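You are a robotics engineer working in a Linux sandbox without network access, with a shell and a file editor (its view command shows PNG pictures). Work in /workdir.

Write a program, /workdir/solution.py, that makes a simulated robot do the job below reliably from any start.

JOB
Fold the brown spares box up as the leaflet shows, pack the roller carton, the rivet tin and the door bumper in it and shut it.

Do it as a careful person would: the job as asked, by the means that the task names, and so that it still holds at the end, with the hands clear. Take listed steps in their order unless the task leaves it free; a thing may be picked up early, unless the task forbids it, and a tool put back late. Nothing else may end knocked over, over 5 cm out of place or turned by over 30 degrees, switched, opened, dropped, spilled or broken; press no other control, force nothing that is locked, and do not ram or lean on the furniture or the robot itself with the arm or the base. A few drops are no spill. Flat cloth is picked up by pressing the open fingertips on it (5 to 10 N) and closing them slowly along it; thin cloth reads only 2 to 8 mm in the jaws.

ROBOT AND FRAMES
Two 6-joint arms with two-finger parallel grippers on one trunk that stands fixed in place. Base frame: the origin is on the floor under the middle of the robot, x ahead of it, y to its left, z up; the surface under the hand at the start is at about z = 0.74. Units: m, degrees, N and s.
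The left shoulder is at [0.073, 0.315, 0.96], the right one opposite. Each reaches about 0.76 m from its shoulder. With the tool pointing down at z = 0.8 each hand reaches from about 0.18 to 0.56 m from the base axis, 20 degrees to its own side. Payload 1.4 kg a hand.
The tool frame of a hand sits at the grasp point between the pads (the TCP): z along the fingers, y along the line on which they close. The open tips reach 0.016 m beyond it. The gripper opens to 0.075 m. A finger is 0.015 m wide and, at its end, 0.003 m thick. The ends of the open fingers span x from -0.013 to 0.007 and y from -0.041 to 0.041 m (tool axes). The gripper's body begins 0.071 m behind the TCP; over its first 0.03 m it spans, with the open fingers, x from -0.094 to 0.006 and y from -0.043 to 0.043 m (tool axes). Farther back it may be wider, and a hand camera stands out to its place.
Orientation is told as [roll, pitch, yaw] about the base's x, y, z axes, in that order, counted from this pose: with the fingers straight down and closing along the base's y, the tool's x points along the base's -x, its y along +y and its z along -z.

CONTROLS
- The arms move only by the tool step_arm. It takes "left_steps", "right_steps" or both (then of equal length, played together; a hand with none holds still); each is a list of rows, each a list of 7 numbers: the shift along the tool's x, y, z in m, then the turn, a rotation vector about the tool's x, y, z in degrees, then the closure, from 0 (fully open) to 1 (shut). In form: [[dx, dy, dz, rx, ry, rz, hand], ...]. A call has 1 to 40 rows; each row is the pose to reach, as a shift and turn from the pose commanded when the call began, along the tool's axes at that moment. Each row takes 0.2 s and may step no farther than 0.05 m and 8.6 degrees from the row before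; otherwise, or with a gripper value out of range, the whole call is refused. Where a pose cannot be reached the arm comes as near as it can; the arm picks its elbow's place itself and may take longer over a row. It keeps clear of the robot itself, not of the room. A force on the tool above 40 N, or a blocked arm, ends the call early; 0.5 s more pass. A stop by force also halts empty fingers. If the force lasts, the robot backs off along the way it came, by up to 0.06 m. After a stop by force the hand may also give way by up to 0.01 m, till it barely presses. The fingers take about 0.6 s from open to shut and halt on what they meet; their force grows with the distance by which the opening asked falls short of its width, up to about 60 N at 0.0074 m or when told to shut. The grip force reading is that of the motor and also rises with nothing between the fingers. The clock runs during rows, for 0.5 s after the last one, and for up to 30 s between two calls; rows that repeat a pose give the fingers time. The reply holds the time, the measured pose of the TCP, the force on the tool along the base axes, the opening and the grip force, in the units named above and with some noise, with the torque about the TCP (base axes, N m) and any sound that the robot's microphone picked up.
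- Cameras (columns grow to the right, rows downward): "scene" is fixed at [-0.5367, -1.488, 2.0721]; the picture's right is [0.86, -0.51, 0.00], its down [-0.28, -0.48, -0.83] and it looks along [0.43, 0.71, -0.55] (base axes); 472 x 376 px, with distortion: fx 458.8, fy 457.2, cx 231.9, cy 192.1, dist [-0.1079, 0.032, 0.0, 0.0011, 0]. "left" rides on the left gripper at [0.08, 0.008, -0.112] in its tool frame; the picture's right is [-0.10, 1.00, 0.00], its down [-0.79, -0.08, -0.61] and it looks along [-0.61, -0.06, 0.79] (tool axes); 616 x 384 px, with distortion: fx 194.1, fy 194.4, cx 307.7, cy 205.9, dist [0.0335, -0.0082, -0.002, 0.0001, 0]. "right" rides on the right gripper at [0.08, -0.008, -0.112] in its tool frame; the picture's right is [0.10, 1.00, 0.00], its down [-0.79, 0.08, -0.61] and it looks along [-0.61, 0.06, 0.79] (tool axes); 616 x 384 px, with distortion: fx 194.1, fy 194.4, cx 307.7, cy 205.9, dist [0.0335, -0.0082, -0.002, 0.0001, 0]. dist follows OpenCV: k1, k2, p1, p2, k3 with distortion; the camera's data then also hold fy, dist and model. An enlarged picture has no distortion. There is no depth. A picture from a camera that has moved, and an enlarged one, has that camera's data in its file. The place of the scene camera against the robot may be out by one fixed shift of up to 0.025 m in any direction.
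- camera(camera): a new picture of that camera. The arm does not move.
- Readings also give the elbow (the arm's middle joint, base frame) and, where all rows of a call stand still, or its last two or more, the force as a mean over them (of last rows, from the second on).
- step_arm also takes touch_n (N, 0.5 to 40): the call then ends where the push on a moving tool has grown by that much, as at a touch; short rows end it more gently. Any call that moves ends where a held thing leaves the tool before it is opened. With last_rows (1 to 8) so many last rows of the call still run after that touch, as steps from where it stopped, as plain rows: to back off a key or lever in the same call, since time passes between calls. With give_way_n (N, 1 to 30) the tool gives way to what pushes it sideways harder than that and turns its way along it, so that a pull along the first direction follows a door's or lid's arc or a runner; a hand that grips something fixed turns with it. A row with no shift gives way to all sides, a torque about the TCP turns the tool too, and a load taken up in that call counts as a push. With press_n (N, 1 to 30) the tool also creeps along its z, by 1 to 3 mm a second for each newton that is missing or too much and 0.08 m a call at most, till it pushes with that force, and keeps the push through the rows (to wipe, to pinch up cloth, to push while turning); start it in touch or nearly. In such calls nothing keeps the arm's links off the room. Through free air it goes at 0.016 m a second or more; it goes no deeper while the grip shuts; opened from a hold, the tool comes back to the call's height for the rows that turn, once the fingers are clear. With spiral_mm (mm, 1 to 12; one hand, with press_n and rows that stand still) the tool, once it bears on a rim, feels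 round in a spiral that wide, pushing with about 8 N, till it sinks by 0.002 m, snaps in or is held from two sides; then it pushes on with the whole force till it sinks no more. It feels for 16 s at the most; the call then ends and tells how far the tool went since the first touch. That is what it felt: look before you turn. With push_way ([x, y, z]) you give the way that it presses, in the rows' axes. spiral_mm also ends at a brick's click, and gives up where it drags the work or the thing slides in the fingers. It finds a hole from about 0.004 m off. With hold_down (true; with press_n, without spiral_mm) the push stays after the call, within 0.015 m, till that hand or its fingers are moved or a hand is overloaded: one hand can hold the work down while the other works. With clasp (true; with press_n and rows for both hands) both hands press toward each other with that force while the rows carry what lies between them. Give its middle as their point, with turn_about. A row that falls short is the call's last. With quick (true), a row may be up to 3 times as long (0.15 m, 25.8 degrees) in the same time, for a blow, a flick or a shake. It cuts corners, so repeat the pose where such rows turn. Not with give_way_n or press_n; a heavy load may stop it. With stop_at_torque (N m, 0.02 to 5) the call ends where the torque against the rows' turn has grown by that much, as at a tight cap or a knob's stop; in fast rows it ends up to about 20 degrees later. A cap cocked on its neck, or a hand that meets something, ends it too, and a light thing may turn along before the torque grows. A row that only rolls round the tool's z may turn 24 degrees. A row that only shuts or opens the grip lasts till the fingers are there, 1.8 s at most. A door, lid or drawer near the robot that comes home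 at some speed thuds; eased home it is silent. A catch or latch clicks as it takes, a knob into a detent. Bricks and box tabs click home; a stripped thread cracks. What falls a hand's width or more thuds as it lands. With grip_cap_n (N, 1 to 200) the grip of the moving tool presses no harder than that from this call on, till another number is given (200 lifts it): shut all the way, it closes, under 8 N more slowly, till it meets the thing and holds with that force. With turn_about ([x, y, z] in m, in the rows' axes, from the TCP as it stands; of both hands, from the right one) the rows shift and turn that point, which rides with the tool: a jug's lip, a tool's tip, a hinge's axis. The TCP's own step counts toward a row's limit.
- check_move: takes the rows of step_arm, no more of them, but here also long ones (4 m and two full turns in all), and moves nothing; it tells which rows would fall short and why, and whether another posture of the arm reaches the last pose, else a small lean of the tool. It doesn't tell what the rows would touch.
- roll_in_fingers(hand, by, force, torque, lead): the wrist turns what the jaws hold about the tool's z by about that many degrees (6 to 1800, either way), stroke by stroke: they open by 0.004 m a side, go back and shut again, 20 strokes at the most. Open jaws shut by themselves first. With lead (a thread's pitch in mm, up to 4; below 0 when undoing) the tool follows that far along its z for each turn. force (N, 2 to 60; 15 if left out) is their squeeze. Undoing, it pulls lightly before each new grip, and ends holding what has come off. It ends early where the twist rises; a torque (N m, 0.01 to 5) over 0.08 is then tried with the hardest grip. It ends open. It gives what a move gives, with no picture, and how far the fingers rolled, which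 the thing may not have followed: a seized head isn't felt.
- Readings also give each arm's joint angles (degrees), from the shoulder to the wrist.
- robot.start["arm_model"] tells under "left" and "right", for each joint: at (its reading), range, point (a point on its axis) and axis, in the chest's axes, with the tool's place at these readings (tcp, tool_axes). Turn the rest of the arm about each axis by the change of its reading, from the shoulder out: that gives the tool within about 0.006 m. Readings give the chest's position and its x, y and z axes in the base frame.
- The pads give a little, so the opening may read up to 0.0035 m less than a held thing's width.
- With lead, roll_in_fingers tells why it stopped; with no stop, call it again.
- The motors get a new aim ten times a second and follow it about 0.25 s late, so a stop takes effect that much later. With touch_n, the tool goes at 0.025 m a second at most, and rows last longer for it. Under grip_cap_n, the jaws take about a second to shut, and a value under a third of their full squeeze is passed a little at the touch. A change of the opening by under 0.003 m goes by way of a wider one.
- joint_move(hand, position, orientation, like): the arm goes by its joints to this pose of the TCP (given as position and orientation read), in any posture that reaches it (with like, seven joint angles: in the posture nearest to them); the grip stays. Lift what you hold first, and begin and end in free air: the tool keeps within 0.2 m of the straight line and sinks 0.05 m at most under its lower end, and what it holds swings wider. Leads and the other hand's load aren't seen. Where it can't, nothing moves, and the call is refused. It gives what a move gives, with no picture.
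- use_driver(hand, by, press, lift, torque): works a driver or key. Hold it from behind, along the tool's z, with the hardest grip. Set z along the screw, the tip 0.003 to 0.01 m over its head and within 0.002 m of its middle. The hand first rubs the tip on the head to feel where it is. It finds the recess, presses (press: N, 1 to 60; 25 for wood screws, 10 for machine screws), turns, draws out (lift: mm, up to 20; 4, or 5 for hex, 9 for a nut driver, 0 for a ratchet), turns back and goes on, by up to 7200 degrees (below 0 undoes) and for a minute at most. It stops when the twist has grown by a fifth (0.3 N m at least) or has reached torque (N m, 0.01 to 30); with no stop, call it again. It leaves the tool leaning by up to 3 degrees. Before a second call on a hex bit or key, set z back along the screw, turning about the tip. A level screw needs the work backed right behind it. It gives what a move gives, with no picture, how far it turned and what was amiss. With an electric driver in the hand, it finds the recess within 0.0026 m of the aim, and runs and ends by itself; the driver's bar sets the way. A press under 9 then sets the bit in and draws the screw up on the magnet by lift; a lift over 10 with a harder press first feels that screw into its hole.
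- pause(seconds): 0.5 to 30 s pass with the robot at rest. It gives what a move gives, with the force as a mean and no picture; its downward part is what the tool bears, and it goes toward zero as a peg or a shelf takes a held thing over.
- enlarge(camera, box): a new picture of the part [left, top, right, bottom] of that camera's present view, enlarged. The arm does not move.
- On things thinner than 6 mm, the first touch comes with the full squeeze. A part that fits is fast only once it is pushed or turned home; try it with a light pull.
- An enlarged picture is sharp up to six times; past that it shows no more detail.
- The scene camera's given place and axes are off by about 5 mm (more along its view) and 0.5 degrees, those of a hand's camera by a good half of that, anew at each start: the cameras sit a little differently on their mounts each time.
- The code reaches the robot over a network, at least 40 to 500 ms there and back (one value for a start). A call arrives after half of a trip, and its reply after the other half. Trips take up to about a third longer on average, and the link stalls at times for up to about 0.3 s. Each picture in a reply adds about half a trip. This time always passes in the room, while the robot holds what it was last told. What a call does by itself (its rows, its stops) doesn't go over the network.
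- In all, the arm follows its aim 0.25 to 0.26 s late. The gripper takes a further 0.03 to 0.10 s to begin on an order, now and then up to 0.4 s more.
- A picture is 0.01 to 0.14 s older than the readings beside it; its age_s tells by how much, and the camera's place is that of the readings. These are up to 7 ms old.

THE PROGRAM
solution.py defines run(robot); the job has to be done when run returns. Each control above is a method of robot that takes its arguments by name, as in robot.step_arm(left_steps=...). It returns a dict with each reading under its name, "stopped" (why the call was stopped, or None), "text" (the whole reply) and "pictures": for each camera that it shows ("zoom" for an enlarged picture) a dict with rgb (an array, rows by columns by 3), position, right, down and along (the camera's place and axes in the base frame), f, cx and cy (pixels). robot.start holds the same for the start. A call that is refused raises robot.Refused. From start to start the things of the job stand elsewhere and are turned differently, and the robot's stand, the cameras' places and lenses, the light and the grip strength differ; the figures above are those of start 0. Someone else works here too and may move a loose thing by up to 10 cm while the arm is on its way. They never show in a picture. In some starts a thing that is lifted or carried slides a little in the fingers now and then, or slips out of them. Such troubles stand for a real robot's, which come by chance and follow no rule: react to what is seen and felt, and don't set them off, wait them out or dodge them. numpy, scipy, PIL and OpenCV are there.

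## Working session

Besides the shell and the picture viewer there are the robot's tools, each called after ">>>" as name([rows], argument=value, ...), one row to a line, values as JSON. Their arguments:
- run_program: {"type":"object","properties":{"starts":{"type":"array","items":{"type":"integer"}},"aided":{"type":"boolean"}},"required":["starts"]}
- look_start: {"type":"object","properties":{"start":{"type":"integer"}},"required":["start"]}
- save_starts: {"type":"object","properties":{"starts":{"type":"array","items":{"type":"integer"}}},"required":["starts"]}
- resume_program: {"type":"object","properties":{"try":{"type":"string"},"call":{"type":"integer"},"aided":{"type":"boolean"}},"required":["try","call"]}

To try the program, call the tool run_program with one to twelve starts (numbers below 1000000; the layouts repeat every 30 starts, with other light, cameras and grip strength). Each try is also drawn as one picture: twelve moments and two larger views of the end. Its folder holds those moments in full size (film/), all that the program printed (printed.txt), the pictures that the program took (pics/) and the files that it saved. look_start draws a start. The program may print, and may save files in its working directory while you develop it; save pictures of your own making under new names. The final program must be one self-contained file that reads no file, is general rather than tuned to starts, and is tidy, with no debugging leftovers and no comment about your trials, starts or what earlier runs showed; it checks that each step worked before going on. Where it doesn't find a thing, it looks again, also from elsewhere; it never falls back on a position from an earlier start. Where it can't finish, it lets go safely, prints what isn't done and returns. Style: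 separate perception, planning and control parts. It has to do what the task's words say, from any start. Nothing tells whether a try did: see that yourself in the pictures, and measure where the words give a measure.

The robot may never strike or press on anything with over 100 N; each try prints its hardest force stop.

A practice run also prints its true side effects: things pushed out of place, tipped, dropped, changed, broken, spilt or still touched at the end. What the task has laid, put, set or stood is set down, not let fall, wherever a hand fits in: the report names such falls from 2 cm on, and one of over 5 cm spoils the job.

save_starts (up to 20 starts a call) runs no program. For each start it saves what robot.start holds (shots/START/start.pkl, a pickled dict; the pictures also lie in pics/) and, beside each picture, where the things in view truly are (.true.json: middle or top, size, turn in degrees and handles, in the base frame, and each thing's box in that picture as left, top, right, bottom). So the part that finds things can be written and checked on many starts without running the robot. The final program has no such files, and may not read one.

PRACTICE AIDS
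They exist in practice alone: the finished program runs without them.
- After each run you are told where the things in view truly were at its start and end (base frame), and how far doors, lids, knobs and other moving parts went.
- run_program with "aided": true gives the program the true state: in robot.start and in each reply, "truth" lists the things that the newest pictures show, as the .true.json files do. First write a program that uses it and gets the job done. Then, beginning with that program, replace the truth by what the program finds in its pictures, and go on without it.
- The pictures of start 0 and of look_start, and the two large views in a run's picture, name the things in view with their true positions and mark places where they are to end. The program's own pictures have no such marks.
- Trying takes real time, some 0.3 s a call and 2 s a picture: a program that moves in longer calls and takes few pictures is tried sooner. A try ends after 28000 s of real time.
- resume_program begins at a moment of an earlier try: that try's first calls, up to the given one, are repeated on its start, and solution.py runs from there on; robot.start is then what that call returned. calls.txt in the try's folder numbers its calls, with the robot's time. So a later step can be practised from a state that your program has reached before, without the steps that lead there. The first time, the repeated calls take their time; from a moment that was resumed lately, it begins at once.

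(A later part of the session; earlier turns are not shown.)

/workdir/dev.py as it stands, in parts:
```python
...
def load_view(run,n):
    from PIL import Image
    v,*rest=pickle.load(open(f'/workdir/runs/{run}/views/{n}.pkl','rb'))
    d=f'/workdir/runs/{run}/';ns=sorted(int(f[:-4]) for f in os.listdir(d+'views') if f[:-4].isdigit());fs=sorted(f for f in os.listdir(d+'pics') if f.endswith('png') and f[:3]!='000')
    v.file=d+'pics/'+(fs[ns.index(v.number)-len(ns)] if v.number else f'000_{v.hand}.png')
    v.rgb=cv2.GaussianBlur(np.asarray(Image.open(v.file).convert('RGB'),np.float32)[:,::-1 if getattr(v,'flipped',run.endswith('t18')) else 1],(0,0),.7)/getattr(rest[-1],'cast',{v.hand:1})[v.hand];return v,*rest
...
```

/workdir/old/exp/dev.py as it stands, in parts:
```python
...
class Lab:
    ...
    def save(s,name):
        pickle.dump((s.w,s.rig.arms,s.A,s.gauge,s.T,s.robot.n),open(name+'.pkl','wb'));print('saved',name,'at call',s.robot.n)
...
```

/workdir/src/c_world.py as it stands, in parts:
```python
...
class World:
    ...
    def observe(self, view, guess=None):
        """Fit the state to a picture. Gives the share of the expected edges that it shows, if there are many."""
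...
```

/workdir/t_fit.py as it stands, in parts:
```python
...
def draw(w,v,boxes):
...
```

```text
truly, parts that move: brown spares box inner wall turns from 90 (shut) to 0 (open) degrees: -0 at the start, -0 to 103.2 on the way, 98.5 at the end; brown spares box wall top turns from 90 (shut) to 0 (open) degrees: -0 at the start, -0 to 97.1 on the way, 80.7 at the end; brown spares box front wall turns from 90 (shut) to 0 (open) degrees: -0 at the start, -0.2 to 94.5 on the way, 89.5 at the end; brown spares box left front ear turns from 90 (shut) to 0 (open) degrees: -0 at the start, -4 to 134.1 on the way, 89.6 at the end; brown spares box right front ear turns from 90 (shut) to 0 (open) degrees: -0 at the start, -2.9 to 134.6 on the way, 89.6 at the end; brown spares box back wall turns from 90 (shut) to 0 (open) degrees: -0 at the start, -0.6 to 90.5 on the way, 88.9 at the end; brown spares box right back ear turns from 90 (shut) to 0 (open) degrees: 0 at the start, -2.9 to 151.5 on the way, 89.5 at the end; brown spares box left side turns from 90 (shut) to 0 (open) degrees: 0 at the start, 0 to 136.6 on the way, 89.6 at the end
The box is folded, packed and shut.

start 118: the program ran to its end; ended at 1036 s after 406 calls; force stops 0; side effects: none; picture: runs/080_start118/film.png
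truly, at the start (base frame, m): brown spares box middle [0.36, -0.114, 0.741], turned -176.0 degrees; roller carton middle [0.285, 0.165, 0.751], turned -125.0 degrees; brown spares box inside top [0.36, -0.116, 0.743], turned -176.0 degrees; rivet tin middle [0.395, 0.184, 0.75], turned 75.0 degrees; door bumper middle [0.532, -0.436, 0.75], turned -45.0 degrees; brown spares box right front ear middle [0.235, -0.021, 0.741], turned to -0.0 degrees (shut 90.0, open 0.0); brown spares box inner wall middle [0.348, 0.048, 0.741], turned to -0.0 degrees (shut 90.0, open 0.0); brown spares box wall top middle [0.35, 0.018, 0.741], turned to -0.0 degrees (shut 90.0, open 0.0); brown spares box front wall middle [0.352, -0.012, 0.741], turned to -0.0 degrees (shut 90.0, open 0.0); brown spares box right side middle [0.242, -0.124, 0.741], turned to 0.0 degrees (shut 90.0, open 0.0); brown spares box back wall middle [0.368, -0.217, 0.741], turned to -0.0 degrees (shut 90.0, open 0.0); brown spares box right back ear middle [0.25, -0.226, 0.741], turned to 0.0 degrees (shut 90.0, open 0.0); brown spares box lid middle [0.376, -0.315, 0.741], turned to 0.0 degrees (shut 90.0, open 0.0); brown spares box right lid wing middle [0.269, -0.327, 0.741], turned to 0.0 degrees (shut 90.0, open 0.0); brown spares box left front ear middle [0.47, -0.003, 0.741], turned to -0.0 degrees (shut 90.0, open 0.0); brown spares box left back ear middle [0.486, -0.208, 0.741], turned to 0.0 degrees (shut 90.0, open 0.0)
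truly, at the end (base frame, m): brown spares box middle [0.336, 0.133, 0.741], turned -173.0 degrees; roller carton middle [0.296, 0.145, 0.754], turned -174.0 degrees; brown spares box inside top [0.336, 0.132, 0.743], turned -173.0 degrees; rivet tin middle [0.425, 0.248, 0.75], turned 150.0 degrees; door bumper middle [0.337, 0.259, 0.75], turned 2.0 degrees; brown spares box wall top middle [0.327, 0.206, 0.795], turned to 79.9 degrees (shut 90.0, open 0.0); brown spares box front wall middle [0.327, 0.21, 0.768], turned to 89.5 degrees (shut 90.0, open 0.0); brown spares box lid flap middle [0.363, -0.089, 0.887], turned to 63.1 degrees (shut 90.0, open 0.0); brown spares box inner wall middle [0.328, 0.203, 0.77], turned to 99.2 degrees (shut 90.0, open 0.0); brown spares box right front ear middle [0.265, 0.199, 0.769], turned to 89.6 degrees (shut 90.0, open 0.0); brown spares box left side middle [0.427, 0.144, 0.768], turned to 88.7 degrees (shut 90.0, open 0.0); brown spares box right side middle [0.244, 0.122, 0.768], turned to 88.7 degrees (shut 90.0, open 0.0); brown spares box right lid wing middle [0.268, -0.039, 0.838], turned to 86.4 degrees (shut 90.0, open 0.0); brown spares box lid middle [0.357, -0.039, 0.82], turned to 0.2 degrees (shut 90.0, open 0.0); brown spares box left back ear middle [0.407, 0.067, 0.769], turned to 88.1 degrees (shut 90.0, open 0.0); grey care caddy middle [0.355, 0.491, 0.756], turned -90.0 degrees
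truly, parts that move: brown spares box right front ear turns from 90 (shut) to 0 (open) degrees: -0 at the start, -3.1 to 134.2 on the way, 89.6 at the end; brown spares box inner wall turns from 90 (shut) to 0 (open) degrees: -0 at the start, -0 to 102.2 on the way, 99.2 at the end; brown spares box wall top turns from 90 (shut) to 0 (open) degrees: -0 at the start, -0 to 97 on the way, 79.9 at the end; brown spares box front wall turns from 90 (shut) to 0 (open) degrees: -0 at the start, -0.2 to 94.2 on the way, 89.5 at the end; brown spares box right side turns from 90 (shut) to 0 (open) degrees: 0 at the start, 0 to 136.1 on the way, 88.7 at the end; brown spares box back wall turns from 90 (shut) to 0 (open) degrees: -0 at the start, -0.8 to 90.5 on the way, 38.9 at the end; brown spares box right back ear turns from 90 (shut) to 0 (open) degrees: 0 at the start, -3.1 to 151 on the way, 88 at the end; brown spares box lid turns from 90 (shut) to 0 (open) degrees: 0 at the start, -2 to 10.6 on the way, 0.2 at the end
raising the back wall: a move was cut short (right hand out of reach, approached as far as the arm can: row 5 (row 5: the arm would meet the other arm; short by 0.003 m and 1.0 degrees))
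packing the rivet tin: the rivet tin is not where it was
packing the rivet tin: the rivet tin is not where it was
packing the rivet tin: the rivet tin is not where it was
packing the rivet tin: the rivet tin is not where it was
packing the rivet tin: the rivet tin is not where it was
packing the rivet tin: the rivet tin is not where it was
packing the rivet tin: the rivet tin is not where it was
Stopped: packing the rivet tin did not work. Not done: pack the rivet tin, pack the door bumper, shut the box.

start 106: the program ran to its end; ended at 1008 s after 371 calls; force stops 0; side effects: none; picture: runs/080_start106/film.png
truly, at the start (base frame, m): brown spares box middle [0.43, -0.068, 0.741], turned 171.0 degrees; roller carton middle [0.306, 0.211, 0.751], turned 154.0 degrees; brown spares box inside top [0.43, -0.069, 0.743], turned 171.0 degrees; rivet tin middle [0.503, 0.262, 0.75], turned 134.0 degrees; door bumper middle [0.293, -0.453, 0.75], turned 180.0 degrees; brown spares box back wall middle [0.414, -0.17, 0.741], turned to -0.0 degrees (shut 90.0, open 0.0); brown spares box right back ear middle [0.298, -0.151, 0.741], turned to 0.0 degrees (shut 90.0, open 0.0); brown spares box lid middle [0.399, -0.267, 0.741], turned to 0.0 degrees (shut 90.0, open 0.0); brown spares box right lid wing middle [0.293, -0.253, 0.741], turned to 0.0 degrees (shut 90.0, open 0.0); brown spares box right side middle [0.313, -0.05, 0.741], turned to 0.0 degrees (shut 90.0, open 0.0); brown spares box right front ear middle [0.329, 0.052, 0.741], turned to -0.0 degrees (shut 90.0, open 0.0); brown spares box left back ear middle [0.531, -0.187, 0.741], turned to 0.0 degrees (shut 90.0, open 0.0); brown spares box left lid wing middle [0.505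, -0.286, 0.741], turned to 0.0 degrees (shut 90.0, open 0.0); brown spares box lid flap middle [0.385, -0.359, 0.741], turned to 0.0 degrees (shut 90.0, open 0.0); brown spares box left side middle [0.547, -0.086, 0.741], turned to 0.0 degrees (shut 90.0, open 0.0); brown spares box inner wall middle [0.455, 0.093, 0.741], turned to -0.0 degrees (shut 90.0, open 0.0)
truly, at the end (base frame, m): brown spares box wall top middle [0.371, 0.189, 0.795], turned to 83.0 degrees (shut 90.0, open 0.0); brown spares box front wall middle [0.371, 0.192, 0.768], turned to 89.5 degrees (shut 90.0, open 0.0); brown spares box inner wall middle [0.371, 0.185, 0.769], turned to 96.2 degrees (shut 90.0, open 0.0); brown spares box lid flap middle [0.371, 0.181, 0.766], turned to 86.3 degrees (shut 90.0, open 0.0); brown spares box lid middle [0.374, 0.11, 0.791], turned to 93.7 degrees (shut 90.0, open 0.0); brown spares box right lid wing middle [0.287, 0.108, 0.771], turned to 88.1 degrees (shut 90.0, open 0.0); brown spares box right side middle [0.282, 0.112, 0.768], turned to 89.6 degrees (shut 90.0, open 0.0); brown spares box left side middle [0.466, 0.119, 0.768], turned to 89.6 degrees (shut 90.0, open 0.0); brown spares box back wall middle [0.377, 0.039, 0.768], turned to 89.0 degrees (shut 90.0, open 0.0); grey care caddy middle [0.405, 0.541, 0.756], turned -90.0 degrees; leaflet middle [0.663, -0.156, 0.885], turned -90.0 degrees
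truly, parts that move: brown spares box back wall turns from 90 (shut) to 0 (open) degrees: -0 at the start, -1.1 to 90.5 on the way, 89 at the end; brown spares box right back ear turns from 90 (shut) to 0 (open) degrees: 0 at the start, -4.8 to 151.3 on the way, 89.5 at the end; brown spares box lid turns from 90 (shut) to 0 (open) degrees: 0 at the start, -2.3 to 93.7 on the way, 93.7 at the end; brown spares box right lid wing turns from 90 (shut) to 0 (open) degrees: 0 at the start, 0 to 147.2 on the way, 88.1 at the end; brown spares box right side turns from 90 (shut) to 0 (open) degrees: 0 at the start, 0 to 137 on the way, 89.6 at the end; brown spares box right front ear turns from 90 (shut) to 0 (open) degrees: -0 at the start, -4.8 to 134.1 on the way, 89.6 at the end; brown spares box left back ear turns from 90 (shut) to 0 (open) degrees: 0 at the start, -2.2 to 149.5 on the way, 89.5 at the end; brown spares box left lid wing turns from 90 (shut) to 0 (open) degrees: 0 at the start, 0 to 131 on the way, 88.1 at the end
packing the roller carton: a move was cut short (stopped in row 15 (left hand): the held thing left the tool; the commanded pose is now the measured one)
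shutting the lid: the lid did not go home
The box is folded, packed and shut.

start 105: the program ran to its end; ended at 952 s after 373 calls; force stops 0; side effects: none; picture: runs/080_start105/film.png
truly, at the start (base frame, m): brown spares box middle [0.422, 0.076, 0.741], turned 168.0 degrees; roller carton middle [0.478, 0.392, 0.751], turned 85.0 degrees; brown spares box inside top [0.421, 0.075, 0.743], turned 168.0 degrees; rivet tin middle [0.345, 0.332, 0.75], turned 168.0 degrees; door bumper middle [0.3, -0.29, 0.75], turned 62.0 degrees; brown spares box right back ear middle [0.284, 0.002, 0.741], turned to 0.0 degrees (shut 90.0, open 0.0); brown spares box right lid wing middle [0.273, -0.1, 0.741], turned to 0.0 degrees (shut 90.0, open 0.0); brown spares box back wall middle [0.399, -0.025, 0.741], turned to -0.0 degrees (shut 90.0, open 0.0); brown spares box lid middle [0.378, -0.12, 0.741], turned to 0.0 degrees (shut 90.0, open 0.0); brown spares box right side middle [0.306, 0.102, 0.741], turned to 0.0 degrees (shut 90.0, open 0.0); brown spares box right front ear middle [0.329, 0.202, 0.741], turned to -0.0 degrees (shut 90.0, open 0.0); brown spares box lid flap middle [0.358, -0.211, 0.741], turned to 0.0 degrees (shut 90.0, open 0.0); brown spares box inner wall middle [0.457, 0.235, 0.741], turned to -0.0 degrees (shut 90.0, open 0.0); brown spares box wall top middle [0.451, 0.206, 0.741], turned to -0.0 degrees (shut 90.0, open 0.0); brown spares box left lid wing middle [0.482, -0.147, 0.741], turned to 0.0 degrees (shut 90.0, open 0.0); brown spares box front wall middle [0.444, 0.177, 0.741], turned to -0.0 degrees (shut 90.0, open 0.0)
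truly, at the end (base frame, m): brown spares box wall top middle [0.368, 0.148, 0.795], turned to 79.4 degrees (shut 90.0, open 0.0); brown spares box front wall middle [0.368, 0.151, 0.768], turned to 89.6 degrees (shut 90.0, open 0.0); brown spares box inner wall middle [0.368, 0.144, 0.77], turned to 99.7 degrees (shut 90.0, open 0.0); brown spares box lid flap middle [0.368, 0.14, 0.766], turned to 85.1 degrees (shut 90.0, open 0.0); brown spares box lid middle [0.37, 0.068, 0.791], turned to 94.7 degrees (shut 90.0, open 0.0); brown spares box right side middle [0.278, 0.072, 0.768], turned to 89.7 degrees (shut 90.0, open 0.0); brown spares box right lid wing middle [0.282, 0.068, 0.771], turned to 88.1 degrees (shut 90.0, open 0.0); brown spares box left side middle [0.461, 0.077, 0.768], turned to 89.7 degrees (shut 90.0, open 0.0); brown spares box back wall middle [0.372, -0.003, 0.768], turned to 87.9 degrees (shut 90.0, open 0.0); strike plunger middle [0.325, -0.595, 0.745], turned -87.0 degrees; drive hub middle [0.328, -0.645, 0.748], turned -95.0 degrees; detent block middle [0.395, -0.67, 0.747], turned -86.0 degrees
truly, parts that move: brown spares box right back ear turns from 90 (shut) to 0 (open) degrees: 0 at the start, -2.2 to 151.1 on the way, 89.6 at the end; brown spares box right lid wing turns from 90 (shut) to 0 (open) degrees: 0 at the start, 0 to 148.6 on the way, 88.1 at the end; brown spares box back wall turns from 90 (shut) to 0 (open) degrees: -0 at the start, -2.9 to 90.5 on the way, 87.9 at the end; brown spares box lid turns from 90 (shut) to 0 (open) degrees: 0 at the start, -1.5 to 94.7 on the way, 94.7 at the end; brown spares box right side turns from 90 (shut) to 0 (open) degrees: 0 at the start, 0 to 135.5 on the way, 89.7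 at the end; brown spares box right front ear turns from 90 (shut) to 0 (open) degrees: -0 at the start, -2.2 to 134 on the way, 89.6 at the end; brown spares box lid flap turns from 90 (shut) to 0 (open) degrees: 0 at the start, -3.1 to 108.8 on the way, 85.1 at the end; brown spares box inner wall turns from 90 (shut) to 0 (open) degrees: -0 at the start, -0 to 107.8 on the way, 99.7 at the end
lifting the edge of the side+: a move was cut short (stopped in row 10 (right hand): the arm was blocked (hand on something outside); the commanded pose is now the measured one)
The box is folded, packed and shut.
```

```bash
cd /workdir; cat d1.txt | cut -c1-140; ls runs/080_start89/film; ls runs/080_start89/pics | wc -l; python - <<'E'
from dev import *
from t_fit import draw
from PIL import Image
rows=[]
for n in (103,108):
    v,T,A,th,g,w=load_view('079_start89',n);w.observe(v)
    rows.append(draw(w,v,[(w.box,w.angles,(255,0,0))]))
Image.fromarray(np.hstack(rows)).save('pics/m.png')
E
```

```text
0 cpu 28 s 546 calls 207 pics 108 {'sliding the box': 4} {}
1 cpu 32 s 528 calls 205 pics 108 {'sliding the box': 4} {}
2 cpu 41 s 561 calls 214 pics 112 {'sliding the box': 4} {'ng the lid:joint l': 13}
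3 cpu 43 s 538 calls 214 pics 112 {'sliding the box': 5} {' the side-:plat l': 14}
4 cpu 52 s 547 calls 212 pics 110 {'sliding the box': 4} {}
5 cpu 62 s 534 calls 206 pics 108 {'sliding the box': 4} {}
6 cpu 56 s 531 calls 207 pics 108 {'sliding the box': 4} {}
7 cpu 49 s 541 calls 209 pics 110 {'sliding the box': 4} {}
8 cpu 34 s 560 calls 221 pics 116 {'sliding the box': 5} {}
9 cpu 25 s 527 calls 205 pics 108 {'sliding the box': 4} {}
10 cpu 45 s 519 calls 205 pics 108 {'sliding the box': 4} {}
11 cpu 51 s 563 calls 214 pics 112 {'sliding the box': 4} {}
12 cpu 58 s 541 calls 209 pics 110 {'sliding the box': 4} {}
13 cpu 52 s 540 calls 213 pics 110 {'sliding the box': 4} {' the wing+:joint r': 13}
14 cpu 48 s 524 calls 204 pics 108 {'sliding the box': 4} {'start:joint l': 13, 'ng the lid:joint l': 13, 'ng the lid:joint r': 14}
15 cpu 39 s 540 calls 213 pics 112 {'sliding the box': 5} {}
16 cpu 38 s 540 calls 208 pics 110 {'sliding the box': 4} {'f the flap:arms': 11}
17 cpu 37 s 556 calls 213 pics 112 {'sliding the box': 4} {}
18 cpu 45 s 568 calls 216 pics 112 {'sliding the box': 4} {}
19 cpu 35 s 531 calls 209 pics 110 {'sliding the box': 4} {}
20 cpu 42 s 558 calls 211 pics 110 {'sliding the box': 4} {}
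21 cpu 41 s 547 calls 209 pics 110 {'sliding the box': 4} {}
22 cpu 40 s 547 calls 210 pics 110 {'sliding the box': 4} {}
23 cpu 55 s 535 calls 208 pics 110 {'sliding the box': 4} {}
24 cpu 43 s 526 calls 206 pics 108 {'sliding the box': 4} {}
25 cpu 49 s 538 calls 209 pics 110 {'sliding the box': 4} {}
26 cpu 60 s 539 calls 209 pics 110 {'sliding the box': 4} {'f the flap:arms': 13}
27 cpu 119 s 520 calls 205 pics 108 {'sliding the box': 4} {}
28 cpu 74 s 577 calls 218 pics 114 {'sliding the box': 4} {}
00_0s.png
01_24s.png
02_63s.png
03_101s.png
04_141s.png
05_205s.png
06_259s.png
07_358s.png
08_445s.png
09_555s.png
10_770s.png
11_847s.png
302
```

View /workdir/pics/m.png

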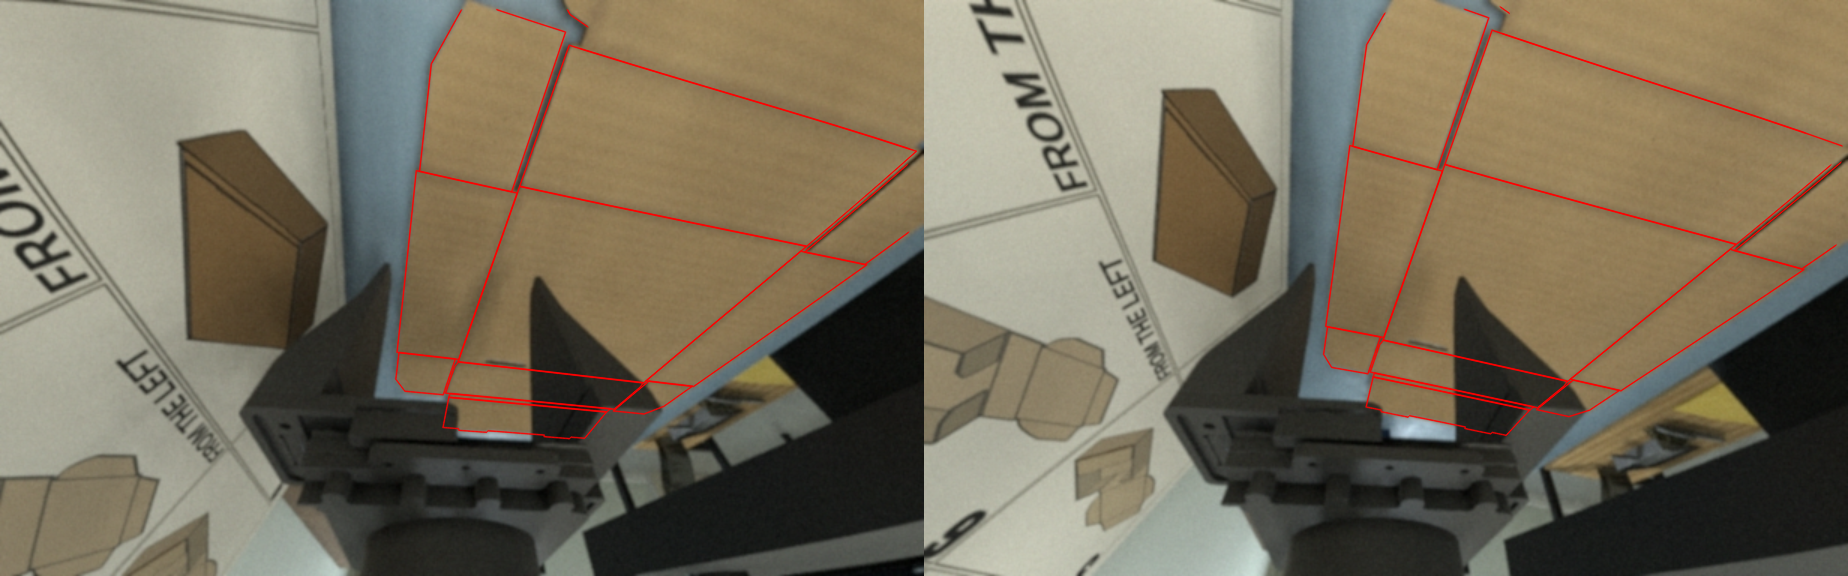

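```bash
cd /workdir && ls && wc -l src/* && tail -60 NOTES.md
```

```text
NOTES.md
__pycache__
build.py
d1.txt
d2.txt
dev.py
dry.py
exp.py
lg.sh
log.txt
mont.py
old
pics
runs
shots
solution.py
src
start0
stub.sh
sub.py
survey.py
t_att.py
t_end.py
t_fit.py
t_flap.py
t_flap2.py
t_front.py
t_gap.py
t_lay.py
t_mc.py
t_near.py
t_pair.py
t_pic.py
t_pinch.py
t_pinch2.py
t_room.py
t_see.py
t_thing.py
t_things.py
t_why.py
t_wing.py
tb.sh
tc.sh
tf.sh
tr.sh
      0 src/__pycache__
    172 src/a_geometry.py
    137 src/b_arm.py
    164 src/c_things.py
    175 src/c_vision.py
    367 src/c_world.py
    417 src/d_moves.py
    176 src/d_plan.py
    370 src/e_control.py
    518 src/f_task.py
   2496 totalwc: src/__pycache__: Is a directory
```

```bash
cd /workdir && cat src/f_task.py
```

```text
from e_control import *  # build: drop
from collections import namedtuple
from contextlib import suppress
from functools import partial

# ======================================================================================
# The task: looking around
# ======================================================================================

# Places and attitudes from which the left hand looks; the right one uses their mirror images.
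HIGH_LOOKS = [((0.31, 0.33, 1.0), (10, 12, 0)), ((0.34, 0.17, 0.99), (-50, 0, 0))]
FURTHER_LOOKS = [((0.3, 0.13, 0.97), (0, 0, 0)), ((0.42, 0.45, 0.98), (40, 0, 0)),
                 ((0.45, 0.2, 0.98), (0, 0, 0)), ((0.3, 0.25, 0.98), (60, 10, 0))]
LOW_LOOKS = [((0.33, 0.1, 0.93), (0, 0, 0)), ((0.36, 0.07, 0.86), (-90, 0, 15)),
             ((0.42, 0.02, 0.85), (-130, 0, 15)), ((0.33, -0.03, 0.83), (-20, -20, 20)),
             ((0.28, 0.07, 0.81), (-60, 5, 0))]


class Scout:
    """Takes the pictures that keep the world up to date."""

    def __init__(self, rig):
        self.rig, self.world = rig, rig.world

    def _views_from(self, looks, hands=HANDS):
        """Pictures from those of the looks for which there is room."""
        def job(hand, place, liked):
            side = np.sign(ARM_BASE[hand][1])
            there = inverse(self.world.box) @ pose(np.multiply(place, [1, side, 1]))
            return Job(hand, lambda turn: [[Step(there @ pose(rotation=turn), FULL_OPENING)]],
                       attitudes(np.multiply(liked, [side, 1, side])))

        for look in looks:
            with suppress(Trouble):
                self.rig.get_ready(*(job(hand, *look) for hand in hands))
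                yield from [self.rig.view(hand) for hand in hands]

    def _find_blank(self):
        """Find the cameras' mounts and the flat blank. Gives the views that it took."""
        world, rig = self.world, self.rig
        views = [rig.view(hand) for hand in HANDS]
        told = {view.hand: inverse(rig.arms[view.hand].reading) @ view.told for view in views}
        views += self._views_from(HIGH_LOOKS)
        for hand in HANDS:
            mounts = [find_mount(view, told[hand]) for view in views if view.hand == hand]
            world.mount[hand] = max(mounts, key=lambda mount: mount[1])[0]
        if not fit_blank(world, views):
            views += self._views_from(FURTHER_LOOKS)
            if not fit_blank(world, views):
                raise Trouble("the flat box is not in sight")
        return views

    def get_bearings(self):
        """Find the blank, the table, the arms' errors and the things.

        All moves are laid out for a box with its lid to the right, and mirrored for any other.
        """
        world, views = self.world, self._find_blank()
        if world.box[1, 1] < 0:
            world.forget_all()
            self.rig.use_mirror()
            views = self._find_blank()
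        for hand in HANDS:
            world.cast[hand] = colour_cast(world, [view for view in views if view.hand == hand])
        for view in views:
            view.rgb /= world.cast[view.hand]
        world.room = Room(world, views)
        self._note_things(views, world.things)
        for hand in HANDS:
            for view in self._views_from(LOW_LOOKS, [hand]):
                world.observe(view)
        world.room = Room(world, views)
        self.survey()

    def _note_things(self, views, things):
        """Take each thing's place from its best sighting. Gives those that were not seen."""
        canvases, unseen = [self.world.canvas(view) for view in views], []
        for thing in things:
            seen = [sighting for canvas in canvases for sighting in sightings(self.world, canvas, thing)]
            if seen:
                best = max(seen, key=lambda sighting: sighting.merit * thing.likelihood(sighting.frame))
                thing.frame, thing.size = best.frame, best.size
                self.rig.robot.sighted(thing, best)  # build: drop
            else:
                unseen.append(thing)
        return unseen

    def survey(self, *creases):
        """Look for the box and all things from above."""
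        views = list(self._views_from(HIGH_LOOKS))
        if not fit_box(self.world, views[::-1], creases, spread=0.07):
            raise Trouble("the box cannot be made out")
        unseen = self._note_things(views, [thing for thing in self.world.things if not thing.packed])
        for look in FURTHER_LOOKS:
            unseen = unseen and self._note_things(list(self._views_from([look])), unseen)
        for thing in unseen:
            thing.frame = None

    def inspect(self, *creases):
        """See where the box lies and how these creases stand. Surprises are checked from above."""
        expected = self.world.angles
        found = fit_box(self.world, [self.rig.view(hand) for hand in HANDS], creases)
        if not found or any(abs(self.world.angles[crease] - expected[crease]) > 14 for crease in creases):
            self.survey(*creases)

    def _recognise_box(self, views, needed):
        shares = [self.world.observe(view) for view in views]
        if max([share for share in shares if share is not None], default=1) < needed:
            raise Trouble("the box is not as it was")

    def aim(self, *hands):
        """Just before a touch: see exactly how the box lies against these hands."""
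        self.world.loosen_box(2 * MM, 0.7)
        self._recognise_box([self.rig.view(hand) for hand in hands], 0.45)

    def aim_at(self, hand, thing):
        """Just before a grasp: see exactly where the thing lies."""
        view = self.rig.view(hand)
        self._recognise_box([view], 0.28)
        if self._note_things([view], [thing]):
            raise Trouble(f"the {thing.name} is not where it was")


# ======================================================================================
# The task: moving and packing things
# ======================================================================================


# Where the box lies best for a piece of work, and the room that this needs ahead and on the right.
Station = namedtuple("Station", "x y ahead beside")
TRAY = Station(0.362, -0.02, 0.18, 0.35)
NEAR_SIDE = Station(0.393, -0.02, 0.143, 0.35)
LID = Station(0.372, 0.078, 0.18, 0.49)


class Worker:
    """Tries a piece of work until the pictures show it done."""

    def __init__(self, scout):
        self.scout, self.rig, self.world = scout, scout.rig, scout.world
        self.left, self.right = self.rig.arms.values()

    def insist(self, what, attempt, done, creases=(), tries=4):
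        for _ in range(tries):
            if done():
                return
            try:
                self.rig.robot.mark(what)  # build: drop
                attempt()
            except Trouble as trouble:
                print(f"{what}: {trouble}")
                self.rig.let_go()
                self.scout.survey(*creases)
        if not done():
            raise Trouble(f"{what} did not work")

    def workplace(self, station):
        room = self.world.room
        return pose([min(station.x, room.foot - station.ahead), max(station.y, room.right + station.beside), TABLE_Z])


class Packer(Worker):

    def make_room(self):
        """Set each thing down near the left hand and out of the way of the folding."""
        workplace = self.workplace(TRAY)

        def aside(thing):
            if thing.frame is None or from_left_arm(thing.frame) > 0.55:
                return False
            return (work_zone_gaps(self.world.box, workplace, thing.balls(thing.frame)).min() > 4 * MM
                    or any(difference(place, thing.frame)[0] < 6 * MM
                           for place in parking_places(self.world, thing, workplace)))

        def set_aside(thing):
            self._move(thing, lambda: [("left", parking_places(self.world, thing, workplace)),
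                                       ("right", handover_places(self.world))])

        for thing in self.world.things:
            self.insist(f"moving the {thing.name} aside", partial(set_aside, thing), partial(aside, thing), tries=7)

    def pack(self, thing):
        def ways():
            slots = packing_places(self.world, thing)
            return [("left", slots), ("left", parking_places(self.world, thing, self.world.box)),
                    ("right", slots)]

        def attempt():
            self._move(thing, ways)
            thing.packed = thing.in_slot(self.world.box)

        self.insist(f"packing the {thing.name}", attempt, lambda: thing.packed, tries=7)

    def _move(self, thing, ways):
        """Take a thing away in the first of the ways (hand, goals) for which there is room."""
        if thing.frame is None:
            raise Trouble("it is not in sight")
        for number, (hand, goals) in enumerate(ways()):
            try:
                move = plan_carry(self.world, hand, thing, goals)
            except Trouble:
                continue
            for _ in range(4):
                self.rig.stand_by(**{hand: move})
                before = move[0][0].within(self.world.box).tool
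                self.scout.aim_at(hand, thing)
                move = plan_carry(self.world, hand, thing, ways()[number][1], like=before)
                shift, turn = difference(before, self.world.box @ move[0][0].tool)
                if shift < 12 * MM and turn < 15:
                    return self._carry(hand, thing, move)
        raise Trouble("no hand can take it")

    def _carry(self, hand, thing, move):
        above, take, across, lower, leave = move
        arm, rig = self.rig.arms[hand], self.rig
        arm.squeeze = 25
        rig.follow(**{hand: above + take}).play(carrying=True)
        if np.abs(thing.size - 1 * MM - arm.opening).min() > 6 * MM:
            raise Trouble("the grip missed")
        taken_at = arm.tool[:3, 3]
        try:
            rig.follow(**{hand: across + lower}).play(carrying=True)
        except Trouble:
            if arm.opening > 15 * MM:
                rig.set_down(arm)
            raise
        thing.frame = pose(arm.tool[:3, 3] - taken_at) @ thing.frame
        rig.follow(**{hand: leave}).play()
        self.scout.aim_at(hand, thing)


# ======================================================================================
# The task: folding and shutting the box
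# ======================================================================================


# A flat edge is first pinched up by one hand. Attitudes are the liked ones, and places are in mm.
Pinch = namedtuple("Pinch", "hand station attitude angle along dip squeeze")
PINCHES = {"inner": Pinch("left", TRAY, (0, -3, 0), angle=44, along=0, dip=0, squeeze=14),
           "side+": Pinch("right", TRAY, (90, 0, -6), angle=30, along=-30, dip=1.5, squeeze=12),
           "side-": Pinch("left", NEAR_SIDE, (-90, 0, 10), angle=31, along=30, dip=1, squeeze=12),
           "flap": Pinch("right", LID, (0, -3, 0), angle=38, along=0, dip=0, squeeze=14)}

# The same hand then pushes a side wall over, while the other one holds the floor down at a spot.
Push = namedtuple("Push", "attitude along opening holder spot")
PUSHES = {"side+": Push((75, -8, -25), along=5, opening=0, holder=(-90, -18, 8), spot=(-55, 35)),
          "side-": Push((-87, -6, 30), along=15, opening=60 * MM, holder=(10, -3, -18), spot=(30, -55))}

LOCKED = {"front": 90, "top": 80, "inner": 99, "side+": 88, "side-": 88, "front ear+": 90, "front ear-": 90}


class Folder(Worker):

    def __init__(self, scout, packer):
        super().__init__(scout)
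        self.packer, self.pinched = packer, set()

    def _begin(self, *jobs):
        moves = self.rig.get_ready(*jobs)
        self.scout.aim(*(job.hand for job in jobs))
        return moves

    def _holder(self, worker, liked, spot, weight=18):
        return Job(other_hand(worker), partial(hold, spot, weight), attitudes(liked))

    def bring_box(self, station):
        """Slide the box to where the hands reach it best."""
        goal, drags = self.workplace(station), 0

        def there():
            """Too far from the robot is better than too near. Each drag makes it less fussy."""
            shift, turn = difference(self.world.box, pose(4 * MM * X) @ goal)
            return shift < (10 + 2 * drags) * MM and turn < 4

        def drag():
            nonlocal drags
            drags += 1
            if station is TRAY:
                self.packer.make_room()
            flat = self.world.angles["side+"] < 30
            moves = self._begin(self._holder("right", (-60, -10, 15), (0, 95 if flat else 0), 7),
                                self._holder("left", (40, -10, -10), (0, -195), 7))
            self.rig.follow(left=moves[0][1], right=moves[1][1]).play()
            self.rig.slide(self.world.box, goal)
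            for arm in (self.left, self.right):
                arm.line(arm.tool).lift(0.07)
            self.rig.play()
            self.scout.inspect()

        self.insist("sliding the box", drag, there)

    def pinch_up(self, crease):
        way = PINCHES[crease]
        arm, turns = self.rig.arms[way.hand], attitudes(way.attitude, (7, *4 * np.abs(PANELS[crease].axis[:2])))
        variations = itertools.cycle([(20, 0), (18, 1.5), (18, -1), (17, 3), (17, 0)])

        def attempt():
            self.bring_box(way.station)
            weight, deeper = next(variations)
            pinching = partial(pinch, crease, way.angle, way.along, weight, way.dip + deeper)
            (_, catch, lift, leave), = self._begin(Job(arm.hand, pinching, turns))
            arm.squeeze = way.squeeze
            self.rig.follow(**{arm.hand: catch}).play()
            self.rig.follow(**{arm.hand: lift}).play()
            held = arm.opening > 40 * MM
            self.rig.follow(**{arm.hand: leave}).play()
            self.world.expect(crease, 11 if held else 5, 4)
            self.scout.inspect(crease)
            if held:
                self.pinched.add(crease)

        def lifted():
            return crease in self.pinched or self.world.angles[crease] > (4.5 if crease == "inner" else 8)

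        self.insist(f"lifting the edge of the {crease}", attempt, lifted, [crease], tries=6)

    def fold_side(self, crease):
        way, arm, top = PUSHES[crease], self.rig.arms[PINCHES[crease].hand], 140
        holder = self.rig.arms[other_hand(arm.hand)]
        turns = attitudes(way.attitude, (0, 0, 8) if way.opening else (10, 10, 10))

        def attempt():
            self.pinch_up(crease)
            self.bring_box(PINCHES[crease].station)
            pushing_over = partial(push_over, crease, self.world.angles[crease], top, way.along, way.opening)
            (_, press), (_, meet, over, back) = self._begin(self._holder(arm.hand, way.holder, way.spot),
                                                            Job(arm.hand, pushing_over, turns))
            self.rig.follow(**{holder.hand: press}).play()
            self.rig.follow(**{arm.hand: meet}).push_along(arm, over, 18)
            for seconds in (0.6, 1, 4.5):
                arm.catch_up().wait(round(seconds / ROW))
                self.rig.play()
            self.rig.follow(**{arm.hand: back})
            holder.brace(arm, 18).lift(0.07)
            self.rig.play()
            self.world.expect(crease, rest_angle(top), 3)
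            self.scout.inspect(crease)
            if self.world.angles[crease] < 8:
                self.pinched.discard(crease)

        self.insist(f"folding the {crease}", attempt, lambda: self.world.angles[crease] > 73, [crease])

    def fold_ear(self, side, end):
        crease, hand = ear_name(side, end), HANDS[end < 0]
        top, enough = (135, 70) if end > 0 else (152, 82)

        def attempt():
            self.bring_box(TRAY)
            holder = self.rig.arms[other_hand(hand)]
            twisting = partial(twist_ear, side, end, self.world.angles, top, 30 * (side < 0))
            (_, press), (_, swing, back) = self._begin(
                self._holder(hand, (10 * end, -10, -15 * end), (0, -165 if end > 0 else 100), 12),
                Job(hand, twisting, attitudes((-90 * side * end, 0, 13 * end), (0, 0, 12))))
            self.rig.follow(**{holder.hand: press}).play()
            self.rig.follow(**{hand: swing + back}).play()
            holder.lift(0.07)
            self.rig.play()
            self.world.expect(crease, rest_angle(top), 3)
            self.world.expect(PANELS[crease].parent, 80, 3)
            self.scout.inspect(crease)

        self.insist(f"folding the {crease}", attempt, lambda: self.world.angles[crease] > enough, [crease])

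    def lock_front(self):
        """Raise the front wall and lock the inner wall in its slots."""
        rig, left, right = self.rig, self.left, self.right

        def bearing(side, meanwhile):
            ear, angles = ear_name(side, -1), self.world.angles
            move_for = partial(bear_on_ear, side, angles[PANELS[ear].parent], angles[ear])
            return choose_moves(self.world, Job("right", move_for, (-8, -4, -12, 0, -16, 4, 8)),
                                Job("left", list, [[meanwhile]]))[0]

        def attempt():
            self.bring_box(TRAY)
            floor, front = hold((-10, -35), 16, attitude(0, -12, -22)), roll_front(self.world.angles)
            far, near = bearing(1, front[1][-1:]), bearing(-1, front[2])
            rig.stand_by(right=floor, left=front)
            self.scout.aim(*HANDS)
            rig.follow(right=floor[1]).play()
            rig.follow(left=front[1])
            right.brace(left, 16)
            rig.play()
            left.confirm(12 * MM, "the finger slipped on the wall")
            right.lift(0.07, [0, -0.2, 1])
            rig.follow(right=far[0] + far[1] + far[2] + near[1]).play()
            rig.follow(left=front[2])
            right.brace(left, 14)
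            rig.play()
            rig.follow(right=near[2] + near[3] + [Step(tip_at((-40, -170, 110), attitude(40, -8, -15)))]).play()
            rig.follow(left=front[3]).play()
            for left.squeeze in (30, 30, 35, 35, 40, 25, 20):
                rig.follow(left=front[4]).play()
                clicked = "click" in rig.text
                if clicked:
                    break
            rig.follow(left=front[5]).play()
            if clicked:
                for crease, angle in LOCKED.items():
                    self.world.expect(crease, angle, 3)
            self.scout.inspect(*FRONT)

        def locked():
            angles = self.world.angles
            return angles["front"] > 80 and angles["top"] + angles["inner"] > 155

        self.insist("locking the front wall", attempt, locked, FRONT)

    def _work_on_lid(self, move_for, variants, expected):
        """A move of the right hand, while the left one holds the tray down."""
        (_, press), (_, *phases) = self._begin(self._holder("right", (0, -5, 28), (30, 0), 13),
                                               Job("right", partial(move_for, self.world.angles), variants))
        self.rig.follow(left=press).play()
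        self.right.squeeze = 20
        self.rig.follow(right=sum(phases, [])).play()
        self.left.lift(0.08)
        self.rig.play()
        for crease in (*BACK, *expected):
            self.world.expect(crease, expected.get(crease, self.world.angles[crease]), 3)
        self.scout.inspect(*sorted({"back", *expected}))

    def _steer_flap(self, goal, rest):
        grips = list(itertools.product((12, 35), (38, 32, 45)))
        self._work_on_lid(partial(steer_flap, goal, rest), grips, dict(zip(BACK, rest)))

    def raise_back(self):
        def attempt():
            if self.world.angles["back"] < 5:
                self.pinch_up("flap")
                self.pinched.discard("flap")
            self._steer_flap((91, 13, -5), (43, 2, 3))

        self.insist("raising the back wall", attempt, lambda: self.world.angles["back"] > 33, BACK, tries=6)

    def fold_wing(self, crease):
        slacks, tops = (0, 25, 35, 45), itertools.cycle((151, 146))

        def attempt():
            top = next(tops)
            self._work_on_lid(partial(twist_wing, crease, top), slacks, {crease: rest_angle(top)})

        self.insist(f"folding the {crease}", attempt, lambda: self.world.angles[crease] > 78, ["back", crease])

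    def fold_flap(self):
        def attempt():
            back, lid = self.world.angles["back"], self.world.angles["lid"]
            self._steer_flap((min(back, 41 - lid), lid, 111), (back, lid, rest_angle(108)))

        self.insist("folding the flap", attempt, lambda: self.world.angles["flap"] > 52, BACK)

    def shut(self):
        rig, world = self.rig, self.world

        def lid_down():
            return world.angles["back"] + world.angles["lid"] - 90

        def begin(steps):
            rig.stand_by(**{hand: [steps[hand]] for hand in HANDS})
            self.scout.aim(*HANDS)

        def attempt():
            if lid_down() > 70:
                begin(over_lid())
            else:
                ready, swing = swing_lid(world.angles)
                tuck, leave = tuck_flap(world.angles["flap"])
                begin(ready)
                rig.follow(**swing).play()
                self.right.confirm(14 * MM, "the lid did not come down")
                rig.follow(**tuck).play()
                self.left.confirm(10 * MM, "the flap did not go behind the front wall")
                rig.follow(**leave)
            down, away = press_lid()
            rig.follow(**down)
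            self.left.wait(40)
            rig.play()
            self.left.confirm(13 * MM, "the lid did not go home")
            rig.follow(**away).play()
            for crease, angle in zip(BACK, (88, 94, 86)):
                world.expect(crease, angle, 2)
            self.scout.survey("back", "lid")

        self.insist("shutting the lid", attempt, lambda: world.angles["back"] > 78 and lid_down() > 85, BACK)


def stages(rig):
    """The pieces of the job in their order, each with its name."""
    scout = Scout(rig)
    packer = Packer(scout)
    folder = Folder(scout, packer)
    return [
        ("find the box", scout.get_bearings),
        ("clear room for folding", packer.make_room),
        ("lift the front edge", partial(folder.pinch_up, "inner")),
        *[("fold the sides", partial(folder.fold_side, crease)) for crease in ("side+", "side-")],
        *[("fold the ears", partial(folder.fold_ear, side, end)) for end in (-1, 1) for side in (1, -1)],
        ("lock the front wall", folder.lock_front),
        ("raise the back wall", folder.raise_back),
        *[("fold the lid's wings", partial(folder.fold_wing, crease)) for crease in ("wing+", "wing-")],
        ("fold the lid's flap", folder.fold_flap),
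        *[(f"pack the {thing.name}", partial(packer.pack, thing)) for thing in rig.world.things],
        ("shut the box", folder.shut),
    ]


def run(robot):
    rig = Rig(robot, World(things_to_pack()))
    left_to_do = stages(rig)
    try:
        while left_to_do:
            left_to_do[0][1]()
            left_to_do.pop(0)
        print("The box is folded, packed and shut.")
    except Trouble as trouble:
        print(f"Stopped: {trouble}. Not done: {', '.join(dict(left_to_do))}.")
        rig.let_go()
    with suppress(Trouble):
        rig.stand_by()
```

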